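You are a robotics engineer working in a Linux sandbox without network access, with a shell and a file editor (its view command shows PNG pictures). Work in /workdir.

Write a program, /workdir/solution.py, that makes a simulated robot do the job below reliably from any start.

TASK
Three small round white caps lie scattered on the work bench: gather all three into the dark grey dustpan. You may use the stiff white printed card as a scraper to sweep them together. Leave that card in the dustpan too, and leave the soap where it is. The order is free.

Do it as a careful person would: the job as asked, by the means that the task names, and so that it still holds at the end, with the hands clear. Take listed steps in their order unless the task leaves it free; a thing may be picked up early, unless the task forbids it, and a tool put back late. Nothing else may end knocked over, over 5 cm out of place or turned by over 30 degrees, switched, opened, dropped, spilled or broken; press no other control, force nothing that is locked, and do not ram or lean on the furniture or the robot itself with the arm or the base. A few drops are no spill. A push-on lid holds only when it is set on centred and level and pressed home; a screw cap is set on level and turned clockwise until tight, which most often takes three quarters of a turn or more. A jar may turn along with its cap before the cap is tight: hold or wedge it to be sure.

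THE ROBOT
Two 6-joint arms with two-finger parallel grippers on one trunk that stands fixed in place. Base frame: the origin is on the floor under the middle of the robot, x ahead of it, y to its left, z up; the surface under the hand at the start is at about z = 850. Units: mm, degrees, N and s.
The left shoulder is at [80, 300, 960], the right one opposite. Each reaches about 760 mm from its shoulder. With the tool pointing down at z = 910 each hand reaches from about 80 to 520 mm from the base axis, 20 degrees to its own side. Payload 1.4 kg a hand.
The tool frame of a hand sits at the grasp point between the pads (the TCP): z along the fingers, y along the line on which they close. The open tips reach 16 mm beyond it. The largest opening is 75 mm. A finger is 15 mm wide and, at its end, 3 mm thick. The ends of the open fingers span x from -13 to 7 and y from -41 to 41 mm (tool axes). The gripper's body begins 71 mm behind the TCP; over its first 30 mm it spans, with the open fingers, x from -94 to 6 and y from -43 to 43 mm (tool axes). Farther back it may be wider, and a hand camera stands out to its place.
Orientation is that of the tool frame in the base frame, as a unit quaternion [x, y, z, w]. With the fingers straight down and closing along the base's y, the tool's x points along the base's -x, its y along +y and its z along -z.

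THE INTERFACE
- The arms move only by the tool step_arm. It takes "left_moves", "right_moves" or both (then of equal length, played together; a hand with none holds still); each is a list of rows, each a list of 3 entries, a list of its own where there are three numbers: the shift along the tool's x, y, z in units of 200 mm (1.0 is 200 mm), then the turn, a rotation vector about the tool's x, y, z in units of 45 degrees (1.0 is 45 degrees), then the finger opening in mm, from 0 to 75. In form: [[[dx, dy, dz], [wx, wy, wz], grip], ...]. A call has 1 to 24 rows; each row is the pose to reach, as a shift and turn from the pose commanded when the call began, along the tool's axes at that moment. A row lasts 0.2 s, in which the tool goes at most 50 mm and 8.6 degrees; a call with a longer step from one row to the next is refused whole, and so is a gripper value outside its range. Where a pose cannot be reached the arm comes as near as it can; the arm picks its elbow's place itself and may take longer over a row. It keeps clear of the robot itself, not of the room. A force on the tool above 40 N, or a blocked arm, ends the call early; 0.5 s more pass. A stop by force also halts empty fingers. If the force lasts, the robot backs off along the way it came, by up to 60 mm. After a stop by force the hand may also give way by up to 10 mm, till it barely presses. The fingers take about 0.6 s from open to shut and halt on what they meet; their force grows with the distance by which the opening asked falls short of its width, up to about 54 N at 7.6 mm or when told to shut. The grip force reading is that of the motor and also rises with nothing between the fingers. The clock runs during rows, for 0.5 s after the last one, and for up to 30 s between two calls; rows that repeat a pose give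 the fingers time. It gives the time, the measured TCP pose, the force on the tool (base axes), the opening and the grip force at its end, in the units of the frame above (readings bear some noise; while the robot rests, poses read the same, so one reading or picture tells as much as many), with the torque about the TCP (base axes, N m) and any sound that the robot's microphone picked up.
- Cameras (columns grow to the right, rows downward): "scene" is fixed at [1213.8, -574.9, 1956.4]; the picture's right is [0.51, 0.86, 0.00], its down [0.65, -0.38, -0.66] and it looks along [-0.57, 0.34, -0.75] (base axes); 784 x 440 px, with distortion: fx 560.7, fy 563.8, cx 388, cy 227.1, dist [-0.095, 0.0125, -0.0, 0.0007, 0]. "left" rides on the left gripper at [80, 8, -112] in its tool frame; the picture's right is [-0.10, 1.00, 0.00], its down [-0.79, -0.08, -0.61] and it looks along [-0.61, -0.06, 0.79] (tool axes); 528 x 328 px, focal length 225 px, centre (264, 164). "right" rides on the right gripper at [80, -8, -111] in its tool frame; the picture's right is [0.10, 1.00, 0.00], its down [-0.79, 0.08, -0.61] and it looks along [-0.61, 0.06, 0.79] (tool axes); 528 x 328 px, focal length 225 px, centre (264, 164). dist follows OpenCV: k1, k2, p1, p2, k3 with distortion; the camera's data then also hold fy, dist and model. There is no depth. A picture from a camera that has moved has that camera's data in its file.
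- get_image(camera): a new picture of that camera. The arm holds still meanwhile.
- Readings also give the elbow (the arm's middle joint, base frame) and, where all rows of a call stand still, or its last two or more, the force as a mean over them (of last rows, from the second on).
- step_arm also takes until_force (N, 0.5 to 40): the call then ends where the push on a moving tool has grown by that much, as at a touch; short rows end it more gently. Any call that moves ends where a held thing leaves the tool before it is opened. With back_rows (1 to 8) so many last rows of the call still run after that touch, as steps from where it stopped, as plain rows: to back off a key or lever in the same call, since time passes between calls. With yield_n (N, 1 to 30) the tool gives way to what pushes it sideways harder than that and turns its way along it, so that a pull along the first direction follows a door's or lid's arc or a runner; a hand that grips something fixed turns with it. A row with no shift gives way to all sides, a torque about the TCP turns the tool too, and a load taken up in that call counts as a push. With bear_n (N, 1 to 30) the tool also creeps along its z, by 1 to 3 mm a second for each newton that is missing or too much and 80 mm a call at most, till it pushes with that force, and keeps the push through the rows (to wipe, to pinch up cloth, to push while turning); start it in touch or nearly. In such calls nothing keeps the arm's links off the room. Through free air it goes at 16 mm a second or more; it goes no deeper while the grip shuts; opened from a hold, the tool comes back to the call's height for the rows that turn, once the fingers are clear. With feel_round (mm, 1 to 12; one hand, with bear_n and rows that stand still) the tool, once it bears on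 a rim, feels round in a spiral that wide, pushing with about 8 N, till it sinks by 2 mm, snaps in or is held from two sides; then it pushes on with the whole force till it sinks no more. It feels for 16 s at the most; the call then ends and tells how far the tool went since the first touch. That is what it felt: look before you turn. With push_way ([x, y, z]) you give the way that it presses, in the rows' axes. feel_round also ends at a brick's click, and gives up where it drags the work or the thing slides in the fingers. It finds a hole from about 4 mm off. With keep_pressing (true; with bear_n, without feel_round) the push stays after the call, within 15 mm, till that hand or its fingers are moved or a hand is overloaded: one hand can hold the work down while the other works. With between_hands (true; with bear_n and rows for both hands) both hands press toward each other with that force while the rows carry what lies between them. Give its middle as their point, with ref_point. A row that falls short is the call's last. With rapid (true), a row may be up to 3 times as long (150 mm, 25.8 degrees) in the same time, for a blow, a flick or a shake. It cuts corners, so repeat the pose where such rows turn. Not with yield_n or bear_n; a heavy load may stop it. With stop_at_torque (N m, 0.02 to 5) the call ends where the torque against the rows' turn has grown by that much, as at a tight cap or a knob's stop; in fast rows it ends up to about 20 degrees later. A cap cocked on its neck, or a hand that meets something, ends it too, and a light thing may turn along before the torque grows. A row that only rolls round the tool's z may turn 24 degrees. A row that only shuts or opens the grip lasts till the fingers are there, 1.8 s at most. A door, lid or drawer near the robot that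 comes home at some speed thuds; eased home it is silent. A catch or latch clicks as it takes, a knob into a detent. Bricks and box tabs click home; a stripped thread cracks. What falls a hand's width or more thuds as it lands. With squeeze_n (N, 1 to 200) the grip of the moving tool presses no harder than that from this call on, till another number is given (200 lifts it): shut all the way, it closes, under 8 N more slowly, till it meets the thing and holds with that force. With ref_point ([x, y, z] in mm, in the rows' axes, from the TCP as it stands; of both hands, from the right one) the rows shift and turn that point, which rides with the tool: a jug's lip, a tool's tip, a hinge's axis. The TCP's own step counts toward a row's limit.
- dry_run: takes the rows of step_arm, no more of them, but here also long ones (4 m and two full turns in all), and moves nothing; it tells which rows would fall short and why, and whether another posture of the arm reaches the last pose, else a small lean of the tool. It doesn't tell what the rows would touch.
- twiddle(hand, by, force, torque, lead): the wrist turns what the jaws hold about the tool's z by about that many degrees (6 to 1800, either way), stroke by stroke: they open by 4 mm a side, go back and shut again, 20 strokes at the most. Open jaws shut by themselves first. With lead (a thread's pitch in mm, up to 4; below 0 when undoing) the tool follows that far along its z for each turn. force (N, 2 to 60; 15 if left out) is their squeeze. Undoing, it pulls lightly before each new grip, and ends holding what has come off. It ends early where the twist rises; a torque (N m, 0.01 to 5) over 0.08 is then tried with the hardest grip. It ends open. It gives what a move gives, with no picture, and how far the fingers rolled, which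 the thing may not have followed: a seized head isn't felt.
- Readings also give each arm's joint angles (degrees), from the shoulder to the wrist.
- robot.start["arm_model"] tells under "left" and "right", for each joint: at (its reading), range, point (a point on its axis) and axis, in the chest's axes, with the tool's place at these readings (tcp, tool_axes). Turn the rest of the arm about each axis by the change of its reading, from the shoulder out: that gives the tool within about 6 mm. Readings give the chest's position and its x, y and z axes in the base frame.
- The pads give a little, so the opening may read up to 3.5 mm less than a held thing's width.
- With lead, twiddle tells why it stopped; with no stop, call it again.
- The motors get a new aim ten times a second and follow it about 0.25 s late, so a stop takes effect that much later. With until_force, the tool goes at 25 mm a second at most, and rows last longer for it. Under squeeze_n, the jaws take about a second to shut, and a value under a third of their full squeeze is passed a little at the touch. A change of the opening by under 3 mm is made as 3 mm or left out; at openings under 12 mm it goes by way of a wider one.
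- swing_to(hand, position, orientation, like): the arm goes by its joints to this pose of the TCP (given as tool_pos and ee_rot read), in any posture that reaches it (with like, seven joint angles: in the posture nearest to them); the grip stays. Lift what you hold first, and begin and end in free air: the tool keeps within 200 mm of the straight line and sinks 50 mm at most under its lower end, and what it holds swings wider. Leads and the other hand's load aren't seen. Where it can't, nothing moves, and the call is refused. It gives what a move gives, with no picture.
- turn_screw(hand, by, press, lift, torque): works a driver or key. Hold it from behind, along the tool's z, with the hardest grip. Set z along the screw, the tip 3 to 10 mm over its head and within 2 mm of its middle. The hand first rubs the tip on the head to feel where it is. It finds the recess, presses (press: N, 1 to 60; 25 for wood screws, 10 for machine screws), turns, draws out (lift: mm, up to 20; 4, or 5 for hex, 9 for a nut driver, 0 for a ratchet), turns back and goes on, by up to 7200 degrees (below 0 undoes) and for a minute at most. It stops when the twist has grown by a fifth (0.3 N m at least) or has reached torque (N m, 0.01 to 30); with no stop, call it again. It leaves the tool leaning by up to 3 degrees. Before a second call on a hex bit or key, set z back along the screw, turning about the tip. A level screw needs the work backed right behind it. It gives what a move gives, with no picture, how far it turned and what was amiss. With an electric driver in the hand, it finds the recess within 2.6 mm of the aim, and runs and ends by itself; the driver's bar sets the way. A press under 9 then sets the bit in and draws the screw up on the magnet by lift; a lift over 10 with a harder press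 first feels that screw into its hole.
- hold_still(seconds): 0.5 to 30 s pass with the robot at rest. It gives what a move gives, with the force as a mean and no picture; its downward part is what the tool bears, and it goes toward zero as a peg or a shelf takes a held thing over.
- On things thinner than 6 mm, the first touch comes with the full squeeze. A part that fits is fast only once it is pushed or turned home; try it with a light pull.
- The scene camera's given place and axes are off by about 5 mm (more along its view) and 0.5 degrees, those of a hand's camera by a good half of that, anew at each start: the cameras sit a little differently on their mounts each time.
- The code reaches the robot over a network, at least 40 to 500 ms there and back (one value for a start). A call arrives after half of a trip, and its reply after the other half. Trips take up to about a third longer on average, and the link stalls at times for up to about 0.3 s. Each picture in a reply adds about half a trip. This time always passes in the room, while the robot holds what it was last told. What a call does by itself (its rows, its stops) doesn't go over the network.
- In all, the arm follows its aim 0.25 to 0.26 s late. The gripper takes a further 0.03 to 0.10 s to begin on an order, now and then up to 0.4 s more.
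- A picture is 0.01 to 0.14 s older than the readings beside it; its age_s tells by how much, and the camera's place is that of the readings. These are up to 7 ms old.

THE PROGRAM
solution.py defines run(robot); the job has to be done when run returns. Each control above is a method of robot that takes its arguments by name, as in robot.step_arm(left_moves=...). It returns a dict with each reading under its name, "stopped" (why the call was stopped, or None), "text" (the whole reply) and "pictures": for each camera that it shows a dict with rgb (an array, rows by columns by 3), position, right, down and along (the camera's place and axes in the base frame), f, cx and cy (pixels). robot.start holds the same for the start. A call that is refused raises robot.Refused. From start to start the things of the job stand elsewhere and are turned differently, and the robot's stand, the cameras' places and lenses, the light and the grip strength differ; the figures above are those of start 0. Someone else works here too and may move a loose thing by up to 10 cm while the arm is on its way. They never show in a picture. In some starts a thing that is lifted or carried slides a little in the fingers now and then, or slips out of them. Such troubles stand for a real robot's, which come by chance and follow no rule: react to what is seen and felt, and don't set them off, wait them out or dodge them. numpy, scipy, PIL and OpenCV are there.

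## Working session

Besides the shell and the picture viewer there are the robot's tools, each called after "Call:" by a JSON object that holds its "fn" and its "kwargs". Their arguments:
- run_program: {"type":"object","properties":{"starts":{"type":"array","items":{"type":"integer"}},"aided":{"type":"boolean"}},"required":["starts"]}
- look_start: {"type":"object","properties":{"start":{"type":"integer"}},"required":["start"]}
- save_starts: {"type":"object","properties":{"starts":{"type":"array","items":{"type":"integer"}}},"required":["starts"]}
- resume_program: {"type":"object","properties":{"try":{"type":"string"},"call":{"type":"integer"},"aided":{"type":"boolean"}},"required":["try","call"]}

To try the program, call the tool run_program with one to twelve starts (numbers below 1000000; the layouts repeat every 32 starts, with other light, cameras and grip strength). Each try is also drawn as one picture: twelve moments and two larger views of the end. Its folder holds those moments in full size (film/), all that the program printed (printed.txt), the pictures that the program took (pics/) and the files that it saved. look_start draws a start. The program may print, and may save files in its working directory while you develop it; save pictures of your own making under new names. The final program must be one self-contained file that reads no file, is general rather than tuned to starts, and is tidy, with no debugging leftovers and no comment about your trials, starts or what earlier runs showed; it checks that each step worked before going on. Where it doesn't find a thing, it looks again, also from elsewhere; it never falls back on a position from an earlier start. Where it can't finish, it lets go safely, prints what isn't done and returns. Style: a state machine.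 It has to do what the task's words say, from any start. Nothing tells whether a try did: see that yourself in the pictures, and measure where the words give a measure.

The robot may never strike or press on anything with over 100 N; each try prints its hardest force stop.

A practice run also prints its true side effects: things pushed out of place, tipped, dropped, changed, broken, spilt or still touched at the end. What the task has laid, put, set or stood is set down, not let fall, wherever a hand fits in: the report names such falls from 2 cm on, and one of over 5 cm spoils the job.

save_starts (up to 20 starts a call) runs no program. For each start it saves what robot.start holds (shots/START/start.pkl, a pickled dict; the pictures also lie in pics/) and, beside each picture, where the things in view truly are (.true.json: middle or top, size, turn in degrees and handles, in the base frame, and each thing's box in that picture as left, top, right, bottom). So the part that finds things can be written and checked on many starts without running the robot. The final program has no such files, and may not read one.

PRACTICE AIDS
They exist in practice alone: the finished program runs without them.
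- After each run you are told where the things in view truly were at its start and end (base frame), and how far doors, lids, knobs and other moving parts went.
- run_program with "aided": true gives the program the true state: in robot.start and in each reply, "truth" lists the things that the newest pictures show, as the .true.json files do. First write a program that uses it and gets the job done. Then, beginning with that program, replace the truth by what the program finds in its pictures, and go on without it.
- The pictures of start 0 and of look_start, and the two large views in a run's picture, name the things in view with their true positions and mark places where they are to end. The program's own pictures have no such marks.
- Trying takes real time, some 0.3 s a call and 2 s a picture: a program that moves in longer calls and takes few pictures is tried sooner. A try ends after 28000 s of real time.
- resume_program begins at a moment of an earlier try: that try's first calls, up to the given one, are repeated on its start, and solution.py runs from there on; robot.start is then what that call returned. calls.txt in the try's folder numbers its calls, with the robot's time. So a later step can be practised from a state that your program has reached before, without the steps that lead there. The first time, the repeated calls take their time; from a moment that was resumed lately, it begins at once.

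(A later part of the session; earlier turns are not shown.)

View /workdir/m0.png

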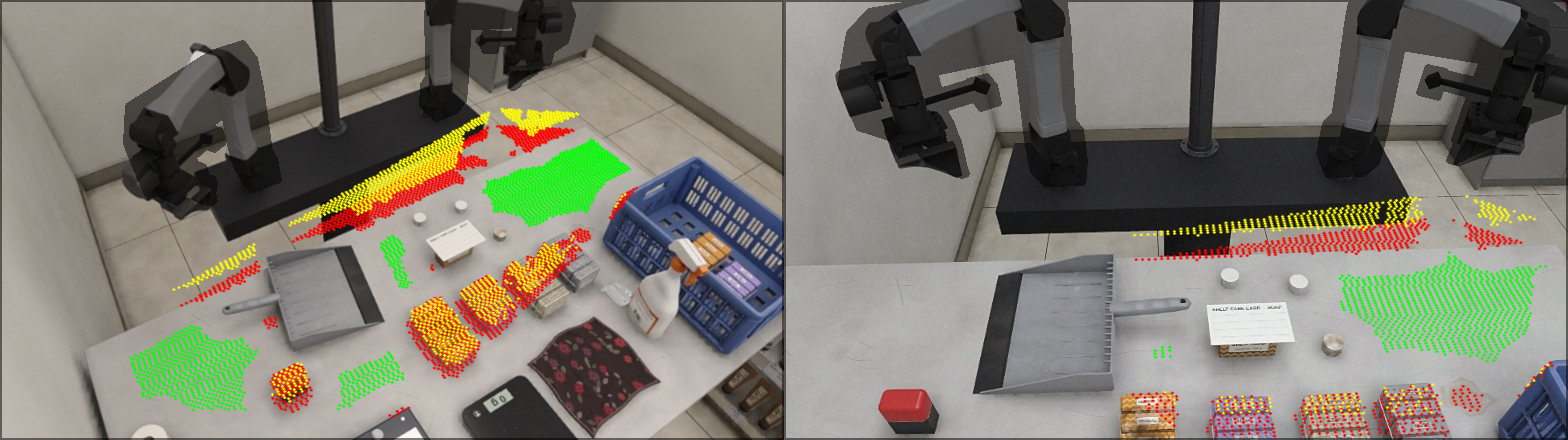

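```bash
cd /workdir/dev; ls -la; wc -l p*.py; cat build.sh; cat p0_head.py
```

```text
total 168
drwxr-xr-x 2 agent agent  4096 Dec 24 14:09 .
drwxr-xr-x 7 agent agent  4096 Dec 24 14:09 ..
-rwxr-xr-x 1 agent agent   262 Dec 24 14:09 build.sh
-rw-r--r-- 1 agent agent   611 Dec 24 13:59 common.py
-rw-r--r-- 1 agent agent   506 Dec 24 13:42 crops.py
-rw-r--r-- 1 agent agent  2257 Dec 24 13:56 exp2.py
-rw-r--r-- 1 agent agent  1312 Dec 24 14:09 fake.py
-rw-r--r-- 1 agent agent  1953 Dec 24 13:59 fingerfit.py
-rw-r--r-- 1 agent agent  2107 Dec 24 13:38 kin.py
-rw-r--r-- 1 agent agent  2015 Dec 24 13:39 lib0.py
-rw-r--r-- 1 agent agent   438 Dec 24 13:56 logwrap.py
-rw-r--r-- 1 agent agent   549 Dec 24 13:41 mont.py
-rw-r--r-- 1 agent agent  8492 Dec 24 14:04 p0_head.py
-rw-r--r-- 1 agent agent  6028 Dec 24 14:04 p1_vision.py
-rw-r--r-- 1 agent agent  7489 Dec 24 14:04 p2_find.py
-rw-r--r-- 1 agent agent 15951 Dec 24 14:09 p3_arm.py
-rw-r--r-- 1 agent agent 11206 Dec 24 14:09 p4_job.py
-rw-r--r-- 1 agent agent 49166 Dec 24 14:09 prog.py
-rw-r--r-- 1 agent agent  1186 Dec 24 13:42 rect.py
-rw-r--r-- 1 agent agent  1240 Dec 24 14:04 t1.py
-rw-r--r-- 1 agent agent  2145 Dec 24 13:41 truecam.py
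  218 p0_head.py
  123 p1_vision.py
  152 p2_find.py
  339 p3_arm.py
  227 p4_job.py
 1059 prog.py
 2118 total
#!/bin/bash
cd /workdir/dev; cat p0_head.py p1_vision.py p2_find.py p3_arm.py p4_job.py > prog.py
if [ "$1" = final ]; then cp prog.py ../solution.py; else cat prog.py logwrap.py > ../solution.py; fi
python3 -m py_compile ../solution.py && rm -rf ../__pycache__
"""Puts three caps and the card into the dustpan.

The scene camera finds the things and the hand cameras guide each grasp. The right hand pinches the card by its faces
where it overhangs the soap and lays it in the pan. Caps go in one by one; those beyond the right arm's reach are first
brought nearer by the left hand. Units: mm and degrees, in the base frame.
"""
import itertools

import cv2
import numpy as np
from scipy.optimize import least_squares
from scipy.spatial import cKDTree
from scipy.spatial.transform import Rotation

BENCH = 850.0
CAPS = 3
CAP_R, CAP_H = 16.5, 20.0
CARD_HALF = np.array([63.5, 38.0])
SOAP_HALF, SOAP_H = np.array([45.0, 18.5]), 64.0
# The dustpan's frame: origin on the bench under the middle of its floor, x toward the lip.
PAN_HANDLE, PAN_BACK, PAN_SLOPE, PAN_LIP, PAN_FRONT = -211.5, -87.0, -37.0, 86.0, 131.5
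PAN_SIDE, PAN_WALL, PAN_FLOOR = 122.0, 62.0, 4.0
WORK_MIDDLE, WORK_HALF = np.array([490.0, -60.0, BENCH]), np.array([270.0, 560.0])
UP = np.array([0.0, 0.0, 1.0])


class Interrupted(Exception):
    """A step did not go as planned."""


# ---------------------------------------------------------------- geometry

def turn(vector):
    return Rotation.from_rotvec(vector).as_matrix()


def yawed(degrees):
    return turn(np.radians(degrees) * UP)


def rotation_vector(matrix):
    return Rotation.from_matrix(matrix).as_rotvec()


def nearest_rotation(matrix):
    u, _, vt = np.linalg.svd(np.asarray(matrix, float))
    return u @ vt


def wrapped(degrees):
    return (degrees + 180) % 360 - 180


def apart(a, b):
    """Level distance."""
    return np.linalg.norm((np.asarray(a) - b)[..., :2], axis=-1)


def grid(centre, half, step):
    """Level grid of points round centre."""
    x, y = (np.arange(-int(h / step), int(h / step) + 1) * step for h in np.broadcast_to(half, 2))
    return np.stack([*np.meshgrid(x, y, indexing="ij"), np.zeros((len(x), len(y)))], -1) + centre


def ring(radius, count, z=0.0):
    angle = np.arange(count) * 2 * np.pi / count
    return np.stack([radius * np.cos(angle), radius * np.sin(angle), np.full(count, z)], -1)


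class Pose:
    def __init__(self, p, R=np.eye(3)):
        self.p, self.R = np.array(p, float), np.array(R, float)

    def to_world(self, points):
        return np.asarray(points) @ self.R.T + self.p

    def to_local(self, points):
        return (np.asarray(points) - self.p) @ self.R

    def __matmul__(self, other):
        return Pose(self.to_world(other.p), self.R @ other.R)

    def inverse(self):
        return Pose(-self.p @ self.R, self.R.T)

    def shifted(self, by):
        return Pose(self.p + by, self.R)

    def backed(self, distance):
        """The pose drawn back along its own z."""
        return self.shifted(-distance * self.R[:, 2])

    @property
    def yaw(self):
        return np.degrees(np.arctan2(self.R[1, 0], self.R[0, 0]))


def tool_axes(heading, tilt, roll=0.0):
    """Axes of a tool that leans by `tilt` from straight down toward `heading` and is rolled about its fingers."""
    return Rotation.from_euler("ZYZ", [heading, 180 - tilt, roll], degrees=True).as_matrix()


def trace(poses, step, degrees=6.0):
    """Poses along the straight lines through `poses`, without the first."""
    out = []
    for a, b in zip(poses, poses[1:]):
        spin = rotation_vector(a.R.T @ b.R)
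        n = max(1, int(np.ceil(max(np.linalg.norm(b.p - a.p) / step, np.degrees(np.linalg.norm(spin)) / degrees))))
        out += [Pose(a.p + (b.p - a.p) * i / n, a.R @ turn(spin * i / n)) for i in range(1, n + 1)]
    return out


# ---------------------------------------------------------------- shapes: each solid is given by its 2 x 2 x 2 corners

def frustum(low, high):
    """Solid between two rectangles (x range, y range, z)."""
    return np.array([[[(x, y, z) for y in ys] for x in xs] for xs, ys, z in (low, high)], float)


def box(xs, ys, zs):
    return frustum((xs, ys, zs[0]), (xs, ys, zs[1]))


def surface(solids, step=9.0):
    """Points on the faces of the solids."""
    out = []
    for solid in solids:
        for axis in range(3):
            a, b = np.moveaxis(solid, axis, 0)
            share = np.linspace(0, 1, int(np.linalg.norm(b - a, axis=-1).max() / step + 0.7) + 1)
            solid = np.moveaxis(a + share[:, None, None, None] * (b - a), 0, axis)
        outer = np.ones(solid.shape[:3], bool)
        outer[1:-1, 1:-1, 1:-1] = False
        out.append(solid[outer])
    return np.vstack(out)


def finger_solids(opening):
    cuts = [((-3, 6), 2, 16), ((-17, 6), 5, 0), ((-25, 6), 7, -13), ((-52, 6), 24, -53), ((-62, 6), 24, -71)]
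    solids = []
    for side in (1, -1):
        levels = [(xs, (side * opening / 2, side * (opening / 2 + thick)), z) for xs, thick, z in cuts]
        solids += [frustum(a, b) for a, b in zip(levels, levels[1:])]
    return solids


PALM = [box((-60, 7), (-42, 42), (-71, -60)), box((-94, 6), (-43, 43), (-101, -71))]
WRIST = [box((-80, -8), (-36, 36), (-240, -101)), box((-8, 62), (-10, 10), (-135, -110)),
         box((62, 98), (-22, 22), (-132, -96))]
CAP_SOLID = box((-CAP_R, CAP_R), (-CAP_R, CAP_R), (0, CAP_H))
CARD_SOLID = box((-CARD_HALF[0], CARD_HALF[0]), (-CARD_HALF[1], CARD_HALF[1]), (0, 0))
SOAP_SOLID = box((-SOAP_HALF[0], SOAP_HALF[0]), (-SOAP_HALF[1], SOAP_HALF[1]), (-SOAP_H, 0))
PAN_SOLIDS = [box((PAN_BACK, PAN_BACK), (-PAN_SIDE, PAN_SIDE), (0, PAN_WALL)),
              box((PAN_BACK, PAN_BACK + 13), (-PAN_SIDE, PAN_SIDE), (PAN_WALL, PAN_WALL)),
              box((PAN_HANDLE, PAN_BACK), (-13, 13), (36, 64))] + [
    frustum(((PAN_BACK, PAN_FRONT), (y, y), 0), ((PAN_BACK, PAN_SLOPE), (y, y), PAN_WALL)) for y in (PAN_SIDE, -PAN_SIDE)]
CARD_CORNERS = CARD_SOLID[0].reshape(4, 3)[[0, 1, 3, 2]]


# ---------------------------------------------------------------- outlines: edges (start, end, sign)
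# Sign 1: brighter on the left as seen, -1: on the right, 0: either.

def outline(edges, step):
    """Points, tangents and signs along the edges."""
    points, tangents, signs = [], [], []
    for a, b, sign in edges:
        a, b = np.array(a, float), np.array(b, float)
        length = np.linalg.norm(b - a)
        n = max(2, round(length / step))
        points.append(a + np.outer((np.arange(n) + 0.5) / n, b - a))
        tangents.append(np.tile((b - a) / length, (n, 1)))
        signs.append(np.full(n, sign))
    return np.vstack(points), np.vstack(tangents), np.concatenate(signs)


def placed(model, pose):
    points, tangents, signs = model
    return pose.to_world(points), tangents @ pose.R.T, signs


def chain(corners, sign):
    return [(a, b, sign) for a, b in zip(corners, corners[1:])]


def rectangle(x0, x1, y0, y1, z, sign):
    return chain([(x0, y0, z), (x1, y0, z), (x1, y1, z), (x0, y1, z), (x0, y0, z)], sign)


def finger_edges(opening):
    profile = [(6, 23, -51), (6, 7, -12), (6, 1.6, 16.3), (-2.6, 0, 15.8), (-17, 0, 1), (-38.4, 0, -34)]
    return [edge for side in (1, -1)
            for edge in chain([(x, side * (opening / 2 + y), z) for x, y, z in profile], -side)]


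CARD_EDGES = rectangle(-CARD_HALF[0], CARD_HALF[0], -CARD_HALF[1], CARD_HALF[1], 0, 1)
PAN_EDGES = rectangle(PAN_LIP, PAN_FRONT, 1 - PAN_SIDE, PAN_SIDE - 1, 1.5, -1) + chain(
    [(PAN_FRONT - 12, PAN_SIDE, 6), (PAN_SLOPE, PAN_SIDE, PAN_WALL), (PAN_BACK, PAN_SIDE, PAN_WALL),
     (PAN_BACK, -PAN_SIDE, PAN_WALL), (PAN_SLOPE, -PAN_SIDE, PAN_WALL), (PAN_FRONT - 12, -PAN_SIDE, 6)], 0)


def cap_outline(feet, eye, count, up=UP):
    """Outlines of caps that stand on `feet`, seen from `eye`: top rim, near half of the foot and both sides."""
    feet = np.asarray(feet)[..., None, :]
    toward = eye - feet
    toward = toward - (toward @ up)[..., None] * up
    distance = np.linalg.norm(toward, axis=-1, keepdims=True)
    toward = toward / distance
    side = np.cross(up, toward)
    rim = (np.arange(count) + 0.5) * 2 * np.pi / count
    foot = np.linspace(-1.1, 1.1, count // 3)
    wall = np.linspace(0.25, 0.7, count // 8) * CAP_H
    limb = np.arccos(min(0.9, CAP_R / distance.mean()))
    angle = np.r_[rim, foot, np.full(len(wall), limb), np.full(len(wall), -limb)][:, None]
    height = np.r_[np.full(count, CAP_H - 0.4), 0 * foot, wall, wall][:, None]
    points = feet + CAP_R * (np.cos(angle) * toward + np.sin(angle) * side) + height * up
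    tangents = np.cos(angle) * side - np.sin(angle) * toward
    tangents[..., count + len(foot):, :] = up
    return points, tangents, np.r_[np.cos(rim) > 0.2, np.zeros(len(angle) - count)]
```

```bash
cd /workdir/dev; cat p1_vision.py p2_find.py
```

```text
# ---------------------------------------------------------------- seeing

class View:
    """A picture with its camera: projects points and measures how well outlines lie on its edges."""

    def __init__(self, picture, shift=np.zeros(3), blur=0.7):
        self.picture, self.shift = picture, shift
        axes = nearest_rotation([picture[k] for k in ("right", "down", "along")]).T
        self.camera = Pose(picture["position"] + shift, axes)
        self.focal = np.array([picture["f"], picture.get("fy", picture["f"])])
        self.centre = np.array([picture["cx"], picture["cy"]]) - 0.5
        self.lens = picture.get("dist")
        self.colour = cv2.GaussianBlur(np.log(picture["rgb"][..., :3].astype(np.float32) + 15), (0, 0), blur)
        self.grey = self.colour.mean(2)
        self.gradient = np.dstack([cv2.Sobel(self.grey, -1, *d) for d in ((1, 0), (0, 1))]) / 8
        steep = np.linalg.norm(self.gradient, axis=2)
        self.noise = 0.006 + 1.5 * np.percentile(steep, 30)
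        self.plain = (cv2.blur(steep, (3, 3)) < 2 * self.noise).astype(np.float32)
        self.open = np.zeros(self.grey.shape, np.float32)
        self.open[2:-2, 2:-2] = 1

    def blurred(self, blur):
        view = View(self.picture, self.shift, blur)
        view.open = self.open
        return view

    def project(self, points):
        local = self.camera.to_local(points)
        xy = np.clip(local[..., :2] / np.maximum(local[..., 2:], 1e-3), -1.5, 1.5)
        if self.lens is not None:
            k1, k2, p1, p2, k3 = self.lens
            x, y = xy[..., 0], xy[..., 1]
            r = x * x + y * y
            gain = 1 + r * (k1 + r * (k2 + r * k3))
            xy = np.stack([x * gain + 2 * p1 * x * y + p2 * (r + 2 * x * x),
                           y * gain + p1 * (r + 2 * y * y) + 2 * p2 * x * y], -1)
        return xy * self.focal + self.centre

    @staticmethod
    def sample(image, pixels):
        flat = pixels.reshape(-1, 2).astype(np.float32)
        rows = np.resize(flat, (len(flat) // 256 + 1, 256, 2))
        values = cv2.remap(image, rows, None, cv2.INTER_LINEAR, borderMode=cv2.BORDER_CONSTANT)
        return values.reshape(-1, *image.shape[2:])[:len(flat)].reshape(pixels.shape[:-1] + image.shape[2:])

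    def at(self, image, points):
        return self.sample(image, self.project(points))

    def wipe(self, image, solids, margin):
        """Sets an image to zero where the solids show, and `margin` pixels round them."""
        for solid in solids:
            hull = cv2.convexHull(np.round(self.project(solid.reshape(-1, 3))).astype(np.int32))
            cv2.fillConvexPoly(image, hull, 0)
            cv2.polylines(image, [hull], True, 0, 2 * margin + 1)

    def normals(self, points, tangents):
        pixels = self.project(points)
        along = self.project(points + tangents) - pixels
        along /= np.linalg.norm(along, axis=-1, keepdims=True) + 1e-9
        return pixels, np.stack([along[..., 1], -along[..., 0]], -1)

    def match(self, points, tangents, signs, least=0.7):
        """Mean agreement (-1 to 1) of outlines with the edges; less where under `least` of one is in view."""
        pixels, normal = self.normals(points, tangents)
        gradient, seen = self.sample(self.gradient, pixels), self.sample(self.open, pixels)
        across, power = (gradient * normal).sum(-1), (gradient * gradient).sum(-1)
        agree = np.where(signs == 0, across ** 2, np.maximum(across * signs, 0) ** 2)
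        agree = (agree - (power - across ** 2)) / (power + self.noise ** 2)
        return (agree * seen).sum(-1) / np.maximum(seen.sum(-1), least * len(signs))

    def refine(self, model, spread, reaches):
        """Parameters, within about `spread` of zero, at which model(parameters) lies best on the edges."""
        spread = np.array(spread, float)
        x = np.zeros(len(spread))
        for reach in reaches:
            points, tangents, signs = model(x)
            pixels, normal = self.normals(points, tangents)
            steps = np.arange(-reach, reach + 0.1, 0.25)
            line = pixels[:, None] + steps[:, None] * normal[:, None]
            seen = self.sample(self.open, line)
            across = (self.sample(self.gradient, line) * normal[:, None]).sum(-1) * seen
            strength = np.where(signs[:, None] == 0, np.abs(across), across * signs[:, None])
            strength = cv2.GaussianBlur(strength.astype(np.float32), (5, 1), 0)
            best = (strength * np.exp(-0.25 * (steps / reach) ** 2)).argmax(1)
            rows = np.arange(len(best))
            peak = np.maximum(strength[rows, best], 0)
            weight = peak / np.hypot(peak, 2 * self.noise) * (best > 0) * (best < len(steps) - 1)
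            weight *= seen[:, len(steps) // 2] > 0.9
            edge, scale = line[rows, best], 0.4 * reach

            def misfit(y):
                error = ((self.project(model(y)[0]) - edge) * normal).sum(1) / scale
                return np.r_[weight * error / (1 + error ** 2) ** 0.35, y / spread]

            x = least_squares(misfit, x, x_scale=spread, max_nfev=10).x
        return x

    def fit(self, edges, pose, spread, reaches, spacing=6.0, least=0.7):
        """Score and pose of an outline, refined within `spread` (mm along and degrees about the base axes)."""
        model = outline(edges, spacing)

        def moved(x):
            return Pose(pose.p + x[:3], turn(np.radians(x[3:])) @ pose.R)

        best = moved(self.refine(lambda x: placed(model, moved(x)), spread, reaches))
        return self.match(*placed(model, best), least), best


def peaks(score, spacing, count):
    """Indices of the highest separate peaks."""
    score = score.copy()
    for _ in range(count):
        index = np.unravel_index(score.argmax(), score.shape)
        if score[index] == -np.inf:
            return
        yield index
        score[tuple(slice(max(0, i - spacing), i + spacing + 1) for i in index)] = -np.inf


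def best_of(fits):
    return max(fits, key=lambda fit: fit[0], default=(-1.0, None))


def bench_look(view):
    """Brightness of the bench top in a view, and the pixels that show it bare."""
    places = grid([540, 0, BENCH], (140, 450), 10).reshape(-1, 3)
    smooth = cv2.GaussianBlur(view.colour, (0, 0), 1.0)
    brightness = smooth.mean(2)
    tint = smooth - brightness[..., None]
    usable = places[view.at(view.plain * view.open, places) > 0.9]
    if len(usable) < 20:
        return np.median(brightness), 0 * view.open
    levels = view.at(brightness, usable)
    level = np.percentile(levels, 65, method="nearest")
    own_tint = np.median(view.at(tint, usable[np.abs(levels - level) < 0.15]), 0)
    alike = (np.linalg.norm(tint - own_tint, axis=2) < 0.045) & (brightness > level - 0.4) & (brightness < level + 0.16)
    return level, alike * view.plain * view.open


def cap_likeness(view, foot, count, up=UP):
    """How like a cap a place looks: by its outline, by plain ground round it and by a top that is not dark."""
    round_it = foot + np.vstack([ring(34, 24, 8), ring(42, 24, 8)])
    round_it = round_it[view.at(view.open, round_it) > 0.9]
    if len(round_it) < 8:
        return -1.0
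    top = view.at(view.grey, foot + ring(9, 8, CAP_H)).mean()
    dark = np.median(view.at(view.grey, round_it)) - top
    plain = view.at(view.plain, round_it).mean()
    return view.match(*cap_outline(foot, view.camera.p, count, up)) - 0.6 * max(0, 0.6 - plain) - max(0, dark - 0.15)


def find_caps(view, centre, half, count=8):
    """Scores and feet of what may be caps on the level of `centre`, best first."""
    feet = grid(centre, half, 2.5)
    score = np.array([view.match(*cap_outline(row, view.camera.p, 20)) for row in feet])
    found = [(cap_likeness(view, feet[index], 20), feet[index]) for index in peaks(score, 9, 3 * count)]
    return sorted(found, key=lambda f: -f[0])[:count]


def fit_cap(view, foot):
    """Score and foot of a cap near `foot` in a close view, where its size tells its distance."""
    def axis(x):
        return turn(np.radians([x[3], x[4], 0])) @ UP

    x = view.refine(lambda x: cap_outline(foot + x[:3], view.camera.p, 64, axis(x)), (8, 8, 8, 2, 2), (4, 2.5, 1.5, 1.5))
    return cap_likeness(view, foot + x[:3], 64, axis(x)), foot + x[:3]


def find_cap_close(view, foot, half, depth):
    """Score and foot of the best cap within `half` sideways and `depth` in height of `foot`."""
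    soft = view.blurred(1.3)
    guesses = [found for z in np.linspace(-depth, depth, 2 * int(depth / 7) + 1)
               for found in find_caps(soft, foot + z * UP, half, 1)]
    return best_of(fit_cap(view, guess) for _, guess in sorted(guesses, key=lambda f: -f[0])[:3])


def find_patches(view, centre, half, size, contrast, limit, count):
    """Level poses of rectangles of half-size `size` that differ by `contrast` from all their rims and pass `limit`."""
    step, rim = 4.0, 14.0
    places = grid(centre, half, step)
    grey, seen = view.at(view.grey, places), view.at(view.open, places)
    local = grid([0, 0, 0], np.hypot(*size) + rim + 8, step)

    def mean(part):
        kernel = (part / part.sum()).astype(np.float32)
        share = cv2.filter2D(seen, -1, kernel, borderType=cv2.BORDER_CONSTANT)
        return cv2.filter2D(grey * seen, -1, kernel, borderType=cv2.BORDER_CONSTANT) / (share + 1e-3), share

    yaws, scores = np.arange(0, 180, 5), []
    for yaw in yaws:
        x, y, _ = np.moveaxis(local @ yawed(yaw), -1, 0)
        inner, share = mean((np.abs(x) < size[0] - 2) & (np.abs(y) < size[1] - 2))
        steps = []
        for a, b, la, lb in ((x, y, *size), (-x, y, *size), (y, x, *size[::-1]), (-y, x, *size[::-1])):
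            outer, part = mean((a > la + 2) & (a < la + rim) & (np.abs(b) < lb))
            steps.append(np.where(part > 0.3, np.tanh((inner - outer) / contrast), 0.3))
        score = np.mean(steps, 0) + 0.5 * np.min(steps, 0) + np.minimum((inner - limit) / contrast, 0)
        scores.append(np.where(share > 0.35, score, -np.inf))
    scores = np.array(scores)
    return [Pose(places[i, j], yawed(yaws[scores[:, i, j].argmax()])) for i, j in peaks(scores.max(0), 6, count)]


LEVEL = (30, 30, 0.3, 0.05, 0.05, 10)


def find_card(view, centre, half):
    """Score and pose of the card on the level of `centre`: a patch brighter than the bench."""
    patches = find_patches(view, centre, half, CARD_HALF, 0.12, bench_look(view)[0] + 0.08, 4)
    return best_of(view.fit(CARD_EDGES, pose, LEVEL, (4, 2, 1.5)) for pose in patches)


def pan_likeness(view, pose):
    """How like the dustpan a pose looks: by its outline, and by a grey floor behind the lip and bench before it."""
    def brightness(x):
        points = pose.to_world(grid([x, 0, 0], (12, 100), 6).reshape(-1, 3))
        points = points[view.at(view.open, points) > 0.9]
        return np.median(view.at(view.grey, points)) if len(points) > 20 else np.nan

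    step = np.nan_to_num(brightness(PAN_FRONT + 25) - brightness(PAN_LIP - 25))
    return view.match(*placed(outline(PAN_EDGES, 10), pose), 0.6) + np.clip(step, -0.15, 0.15)


def find_pan(view, centre, half):
    """Score and pose of the dustpan, found by its dark lip."""
    size = np.array([(PAN_FRONT - PAN_LIP) / 2, PAN_SIDE])
    fits = []
    for lip in find_patches(view, centre, half, size, -0.5, bench_look(view)[0] - 0.7, 5):
        for R in (lip.R, lip.R @ yawed(180)):
            guess = Pose(lip.p - R[:, 0] * (PAN_FRONT + PAN_LIP) / 2, R)
            pose = view.fit(PAN_EDGES, guess, LEVEL, (4, 2, 1.5), 10)[1]
            fits.append((pan_likeness(view, pose), pose))
    return best_of(fits)


def soap_edges(eye):
    """Edges of the soap box under the card, in the card's frame, that show from `eye`."""
    x, y = SOAP_HALF
    feet = np.array([(-x, -y, -SOAP_H), (x, -y, -SOAP_H), (x, y, -SOAP_H), (-x, y, -SOAP_H)])
    shown = [np.cross(feet[(i + 1) % 4] - feet[i], eye - feet[i])[2] < 0 for i in range(4)]
    edges = []
    for i, foot in enumerate(feet):
        if shown[i]:
            edges.append((foot, feet[(i + 1) % 4], -1))
        if shown[i] != shown[i - 1]:
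            reach = np.min((CARD_HALF - SOAP_HALF) / np.maximum(np.abs(eye - foot)[:2], 1e-6))
            top = SOAP_H - 4 - 1.5 * reach * max(eye[2], 0)
            if top > 12:
                edges.append((foot, foot + top * UP, 1 if shown[i] else -1))
    return edges


def find_card_close(view, card, half):
    """Score and pose of the card on the soap box within `half` of `card`, in a hand's view."""
    card_model = outline(CARD_EDGES, 4)
    soap_model = outline(soap_edges(card.to_local(view.camera.p)), 4)

    def model(pose, slip=np.zeros(3)):
        parts = placed(card_model, pose), placed(soap_model, pose @ Pose([slip[0], slip[1], 0], yawed(slip[2])))
        return [np.concatenate(both) for both in zip(*parts)]

    steps = np.arange(-half, half + 0.1, 4.0)
    shifts = np.stack(np.meshgrid(steps, steps, steps[np.abs(steps) <= 20], indexing="ij"), -1)
    points, tangents, signs = (part[::3] for part in model(card))
    soft = view.blurred(2.5)
    score = np.array([soft.match(points + plane[..., None, :], tangents, signs) for plane in shifts])
    fits = []
    for index in peaks(score, 2, 4):
        def moved(x):
            return Pose(card.p + shifts[index] + x[:3], turn(np.radians(x[3:6])) @ card.R)

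        x = view.refine(lambda x: model(moved(x), x[6:]), (8, 8, 8, 2, 2, 3, 1, 1, 1), (8, 5, 3, 1.5, 1.5))
        fits.append((view.match(*model(moved(x), x[6:])), moved(x)))
    return best_of(fits)
```

```bash
cd /workdir/dev; cat p3_arm.py
```

```text
# ---------------------------------------------------------------- moving

class Arm:
    """One arm: its kinematics, its camera, its last readings and the pose that it was last told."""

    def __init__(self, robot, side):
        self.robot, self.side = robot, side
        model = robot.start["arm_model"][side]
        chest = Pose(robot.start["chest position"], np.array(robot.start["chest axes"]).T)
        self.used = [i for i, (low, high) in enumerate(model["range"]) if high > low]
        self.rest = np.radians(model["at"])[self.used]
        self.limits = np.radians(model["range"])[self.used] + np.radians([4, -4])
        self.limits[2, 0] = np.radians(25)
        self.pivots = chest.to_world(np.array(model["point"])[self.used])
        self.axes = np.array(model["axis"])[self.used] @ chest.R.T
        self.rest_pose = Pose(chest.to_world(model["tcp"]), chest.R @ nearest_rotation(model["tool_axes"]).T)
        self.read(robot.start)
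        self.aim, self.grip = self.pose, float(np.clip(self.width, 0, 75))
        self.camera = self.pose.inverse() @ View(robot.start["pictures"][side]).camera
        self.mount_error = np.zeros(3)
        # What this arm reads at a place, less what the scene camera tells of it.
        self.offset = np.zeros(3)
        outward = np.sign(self.pivots[0, 1]) * 60
        self.home = Pose([*(self.pivots[0] + 210 * yawed(outward)[:, 0])[:2], BENCH + 150], tool_axes(outward, 0))

    def read(self, reply):
        self.pose = Pose(reply[self.side + "_tool_pos"], Rotation.from_quat(reply[self.side + "_ee_rot"]).as_matrix())
        self.joints = np.radians(reply[self.side + "_joint angles"])[self.used]
        self.width = reply[self.side + "_gripper_width"]

    def forward(self, joints):
        """Tool pose, joint pivots and joint axes at these angles."""
        R, t, pivots, axes = np.eye(3), np.zeros(3), [], []
        for pivot, axis, Q in zip(self.pivots, self.axes, turn(self.axes * (joints - self.rest)[:, None])):
            pivots.append(R @ pivot + t)
            axes.append(R @ axis)
            R, t = R @ Q, R @ (pivot - Q @ pivot) + t
        return Pose(R @ self.rest_pose.p + t, R @ self.rest_pose.R), np.array(pivots), np.array(axes)

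    def solve(self, pose, joints=None):
        """Joint angles for a pose, or None where it is out of reach."""
        joints = self.rest if joints is None else joints
        for _ in range(25):
            now, pivots, axes = self.forward(joints)
            error = np.r_[pose.p - now.p, 200 * rotation_vector(pose.R @ now.R.T)]
            if np.linalg.norm(error) < 0.2:
                return joints
            J = np.vstack([np.cross(axes, now.p - pivots).T, 200 * axes.T])
            step = np.linalg.solve(J.T @ J + 100 * np.eye(6), J.T @ error)
            joints = np.clip(joints + step * min(1, 0.5 / np.abs(step).max()), *self.limits.T)
        return None

    def reaches(self, poses):
        joints = self.rest
        for pose in poses:
            joints = self.solve(pose.shifted(self.offset), joints)
            if joints is None:
                return False
        return True

    def heading_to(self, point):
        x, y = (point - self.pivots[0])[:2]
        return np.degrees(np.arctan2(y, x))

    def solids(self):
        """The whole arm, roughly."""
        pivots = self.forward(self.joints)[1]
        cube = box((-40, 40), (-40, 40), (-40, 40))
        links = [np.stack([cube + a, cube + b]) for a, b in zip(pivots, pivots[1:])]
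        return links + [self.pose.to_world(s) - self.offset for s in finger_solids(self.width) + PALM + WRIST]

    def picture(self):
        picture = self.robot.get_image(camera=self.side)["pictures"][self.side]
        view = View(picture, self.pose.R @ self.mount_error)
        self.pose = view.camera.shifted(-view.shift) @ self.camera.inverse()
        return view

    def look(self):
        view = self.picture()
        view.wipe(view.open, [self.pose.to_world(s) for s in finger_solids(self.width) + PALM], 2)
        return view

    def calibrate(self):
        """Finds how the camera sits on its mount from where the fingers show."""
        score, fingers = self.picture().fit(finger_edges(self.width), self.pose, (4, 4, 4, 0.05, 0.05, 0.05),
                                            (12, 6, 3, 1.5), 3)
        if score > 0.6:
            self.mount_error = self.mount_error - self.pose.to_local(fingers.p)

    def swing(self, pose):
        """Goes by the joints; both ends have to lie well above the things."""
        joints = self.solve(pose)
        if joints is None:
            raise Interrupted("a pose is out of reach")
        like = np.zeros(len(self.robot.start["arm_model"][self.side]["at"]))
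        like[self.used] = np.degrees(joints)
        reply = self.robot.swing_to(hand=self.side, position=pose.p.tolist(),
                                    orientation=Rotation.from_matrix(pose.R).as_quat().tolist(), like=like.tolist())
        self.finish(reply, pose)

    def play(self, rows, **options):
        """Runs (pose, opening) rows."""
        for first in range(0, len(rows), 24):
            part = rows[first:first + 24]
            moves = [[(self.aim.to_local(pose.p) / 200).tolist(),
                      (np.degrees(rotation_vector(self.aim.R.T @ pose.R)) / 45).tolist(), float(grip)]
                     for pose, grip in part]
            self.grip = part[-1][1]
            self.finish(self.robot.step_arm(**{self.side + "_moves": moves}, **options), part[-1][0])

    def finish(self, reply, aim):
        self.read(reply)
        self.aim = self.pose if reply["stopped"] else aim
        if reply["stopped"]:
            raise Interrupted(reply["stopped"])

    def move(self, *poses, step=30.0, grip=None):
        path = trace([self.aim, *poses], step)
        self.play([(pose, self.grip if grip is None else grip) for pose in path + path[-1:]])

    def reach(self, pose, step=10.0):
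        """Brings the reading to `pose`: the soft joints trail, so the command leads by as much as they do now."""
        self.move(pose.shifted(np.clip(self.aim.p - self.pose.p, -15, 15)), step=step)

    def set_grip(self, *openings, **options):
        self.play([(self.aim, opening) for opening in openings], **options)

    def aloft(self, pose):
        """A pose above `pose` from which to swing: drawn in and leaned out as far as the reach needs."""
        up = pose.shifted(max(0, BENCH + 150 - pose.p[2]) * UP)
        outward = yawed(self.heading_to(up.p))
        options = (Pose(up.p - inward * outward[:, 0], turn(-np.radians(lean) * outward[:, 1]) @ up.R)
                   for inward in (0, 25, 50, 80) for lean in (0, 10, 20))
        return next((option for option in options if self.solve(option) is not None), up)

    def go_over(self, pose, grip):
        self.swing(self.aloft(pose))
        self.move(pose, grip=grip)

    def park(self):
        if apart(self.aim.p, self.home.p) > 10:
            clear = self.aim.shifted(max(0, BENCH + 110 - self.aim.p[2]) * UP)
            self.move(clear, self.aloft(clear))
            self.swing(self.home)


# ---------------------------------------------------------------- planning, in the scene camera's frame

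ROOMY = 25.0
CAP_IN_TOOL = np.array([-1.0, 0.0, 10.0])
CAP_OPEN, CAP_RELEASE, CAP_HOVER = 70.0, 50.0, 95.0
CARD_OPEN, CARD_RELEASE, CARD_TILT = 38.0, 60.0, 80.0
CARD_EDGE_IN_TOOL = 4.0


class Hand:
    """Points on a hand and its load, in the tool's frame."""

    def __init__(self, opening, load=np.zeros((0, 3))):
        self.body = surface(PALM + WRIST, 11)
        self.points = np.vstack([self.body, surface(finger_solids(opening)), load])


class Obstacles:
    def __init__(self, *clouds):
        self.tree = cKDTree(np.vstack([np.zeros((1, 3)), *clouds]))

    def distance(self, points):
        return self.tree.query(points)[0]

    def clearance(self, hand, poses):
        """Least gap between the hand and the things, or between its body and the bench, up to ROOMY."""
        points = np.vstack([pose.to_world(hand.points) for pose in poses])
        points = points[points[:, 2] < self.tree.maxes[2] + ROOMY]
        gap = self.tree.query(points, distance_upper_bound=ROOMY)[0].min(initial=ROOMY)
        return min(gap, min((hand.body @ pose.R[2]).min() + pose.p[2] for pose in poses) - BENCH)


def crowding(gap):
    """Cost of a gap."""
    return (ROOMY - min(gap, ROOMY)) ** 2 / 8


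def cheapest(options, price):
    """The option of least cost. Each is (cost, ...); `price` gives what it costs on top, or infinity."""
    best, least = None, np.inf
    for option in sorted(options, key=lambda option: option[0]):
        if option[0] >= least:
            break
        cost = option[0] + price(least - option[0], *option[1:])
        if cost < least:
            best, least = option[1:], cost
    return least, best


def posture_price(arm, obstacles, hand, poses, budget):
    cost = crowding(obstacles.clearance(hand, poses))
    return cost if cost < budget and arm.reaches(poses) else np.inf


def cap_grasp(foot, heading, tilt):
    R = tool_axes(heading, tilt)
    return Pose(foot + (CAP_H / 2 + 1) * UP - R @ CAP_IN_TOOL, R)


def plan_cap_pose(arm, obstacles, spots, tilt, opening):
    """Cost and (foot, heading) of the best way to hold a cap at one of the (cost, foot) spots with this tilt."""
    hand = Hand(opening)
    furthest = 470 + 4.2 * tilt

    def price(budget, foot, heading):
        pose = cap_grasp(foot, heading, tilt)
        return posture_price(arm, obstacles, hand, [pose.shifted(12 * pose.R[:, 2] * (1, 1, 0)), pose.backed(30),
                                                    pose.backed(CAP_HOVER), pose.shifted(35 * UP)], budget)

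    return cheapest([(cost + 0.06 * abs(swivel), foot, arm.heading_to(foot) + swivel) for cost, foot in spots
                     if apart(foot, arm.pivots[0]) < furthest for swivel in (0, 20, -20, 45, -45, 70, -70, 95, -95)], price)


def plan_cap(arm, obstacles, foot, spots):
    """Cost, heading and tilt for taking a cap so that it can be set down level at one of the spots."""
    def price(_, tilt):
        cost, take = plan_cap_pose(arm, obstacles, [(0, foot)], tilt, CAP_OPEN)
        headings[tilt] = take and take[1]
        return cost + plan_cap_pose(arm, obstacles, spots, tilt, CAP_RELEASE)[0] if take else np.inf

    headings = {}
    cost, best = cheapest([(0, 20), (1, 27), (2, 12), (3, 34), (7, 40)], price)
    return (cost, headings[best[0]], best[0]) if best else (np.inf, None, None)


def plan_route(arm, obstacles, hand, start, end, lifts, gates=()):
    """The lowest clear way from above start to above end, straight or by one turning point."""
    side = np.cross(UP, end.p - start.p) / max(apart(end.p, start.p), 1)
    vias = [(start.p + end.p) / 2 + d * side for d in (0, 35, -35, 70, -70)] + list(gates)

    def routes():
        for lift, via in itertools.product(lifts, vias):
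            a, b = (Pose([*pose.p[:2], max(pose.p[2], end.p[2] + lift)], pose.R) for pose in (start, end))
            share = apart(a.p, via) / max(apart(a.p, via) + apart(b.p, via), 1)
            spin = turn(share * rotation_vector(a.R.T @ b.R))
            yield lift, [a, Pose([*via[:2], a.p[2]], a.R @ spin), b]

    def price(budget, route):
        return posture_price(arm, obstacles, hand, trace(route, 25, 12), budget)

    route = cheapest([(0.2 * lift + 0.03 * (apart(r[0].p, r[1].p) + apart(r[1].p, r[2].p)), r)
                      for lift, r in routes()], price)[1]
    if route is None:
        raise Interrupted("no way to carry it")
    return route[0]


def card_grasp(card, edge, swivel, slide, roll):
    """Tool pose that has an edge of the card (0 to 3) between its open fingers, which close from above and below."""
    heading = card.yaw + 90 * edge
    inward, sideways, _ = yawed(heading).T
    R = tool_axes(heading + swivel, CARD_TILT, roll)
    middle = card.p - inward * CARD_HALF[edge % 2] + sideways * slide * np.sign(roll)
    return Pose(middle + 7 * UP - CARD_EDGE_IN_TOOL * R[:, 2], R)


def card_stations(grasp):
    """Where the hand looks at the card from: high up, and close in front of it."""
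    across = np.cross(UP, grasp.R[:, 2])
    high = Pose(grasp.p, turn(np.radians(20) * across / np.linalg.norm(across)) @ grasp.R).backed(85).shifted(15 * UP)
    return high, grasp.shifted(-45 * grasp.R[:, 2] * (1, 1, 0) + 4 * UP)


def plan_card_grasp(arm, obstacles, card):
    hand = Hand(CARD_OPEN)

    def price(budget, *how):
        grasp = card_grasp(card, *how)
        return posture_price(arm, obstacles, hand, [*card_stations(grasp), grasp, grasp.shifted(50 * UP)], budget)

    return cheapest([(6 * (edge % 2 == 0) + 0.2 * abs(swivel) + 0.1 * abs(slide - 6) + 2 * (roll < 0),
                      edge, swivel, slide, roll)
                     for edge, swivel, slide, roll in itertools.product(range(4), (0, 15, -15), (6, -12, 22), (90, -90))
                     if abs(wrapped(card.yaw + 90 * edge + swivel - arm.heading_to(card.p))) < 80], price)[1]


def plan_card_rest(arm, obstacles, pan, held, roll):
    """Tool pose at which the far edge of the card, which is `held` so in the tool, touches the pan's floor."""
    corners = held.to_world(CARD_CORNERS)
    far = corners[np.argsort(-corners[:, 2])[:2]].mean(0)
    hand = Hand(CARD_RELEASE)
    options = []
    for heading in pan.yaw + np.arange(0, 360, 15):
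        swivel = abs(wrapped(heading - arm.heading_to(pan.p)))
        if swivel > 80:
            continue
        level = tool_axes(heading, 90, roll)
        for middle in pan.to_world(grid([5, 0, PAN_FLOOR], (24, 60), 12).reshape(-1, 3)):
            flat = pan.to_local(middle + (corners - held.p) @ level.T)
            margin = min(flat[:, 0].min() - PAN_BACK, PAN_LIP + 22 - flat[:, 0].max(), PAN_SIDE - np.abs(flat[:, 1]).max())
            if margin < 10:
                continue
            beyond = (middle - pan.p) @ yawed(arm.heading_to(pan.p))[:, 0]
            cost = 2 * crowding(margin - 5) + 0.04 * swivel - 0.12 * beyond
            for tilt in (54, 47, 40):
                R = tool_axes(heading, tilt, roll)
                p = middle + level @ (far - held.p) - R @ far
                options.append((cost + 0.25 * (54 - tilt), Pose([*p[:2], middle[2] - (corners @ R[2]).min()], R)))

    def price(budget, pose):
        return posture_price(arm, obstacles, hand, [pose.shifted(-8 * UP), pose.backed(35), pose.shifted(60 * UP)], budget)

    rest = cheapest(options, price)[1]
    if rest is None:
        raise Interrupted("no place for the card in the pan is within reach")
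    return rest[0]


class Survey:
    """What the bench holds beside the known things, from a view of the scene camera."""

    def __init__(self, view, known):
        self.view = view
        self.places = grid(WORK_MIDDLE, WORK_HALF + (70, 150), 6)
        bare = bench_look(view)[1]
        busy = cv2.morphologyEx(view.open - bare, cv2.MORPH_OPEN, np.ones((4, 4)))
        plain = (view.at(view.open - busy, self.places) > 0.5).astype(np.uint8)
        _, labels, stats, _ = cv2.connectedComponentsWithStats(cv2.erode(plain, np.ones((3, 3))), connectivity=4)
        self.top = np.zeros_like(plain)
        self.free = np.zeros(plain.shape)
        if len(stats) > 1:
            main = cv2.dilate((labels == 1 + stats[1:, cv2.CC_STAT_AREA].argmax()).astype(np.uint8), np.ones((3, 3)))
            cv2.fillConvexPoly(self.top, cv2.convexHull(cv2.findNonZero(main)), 1)
            self.free = 6 * cv2.distanceTransform(main, cv2.DIST_L2, 5)
        view.wipe(busy, known, 4)
        busy = cv2.morphologyEx(busy, cv2.MORPH_OPEN, np.ones((5, 5)))
        column, points = cv2.erode(self.top, np.ones((3, 3))) > 0, []
        for z in np.arange(0, SOAP_H + 1, 8):
            column &= view.at(busy, self.places + z * UP) > 0.5
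            points.append(self.places[column] + z * UP)
        self.clutter = np.vstack(points)
```

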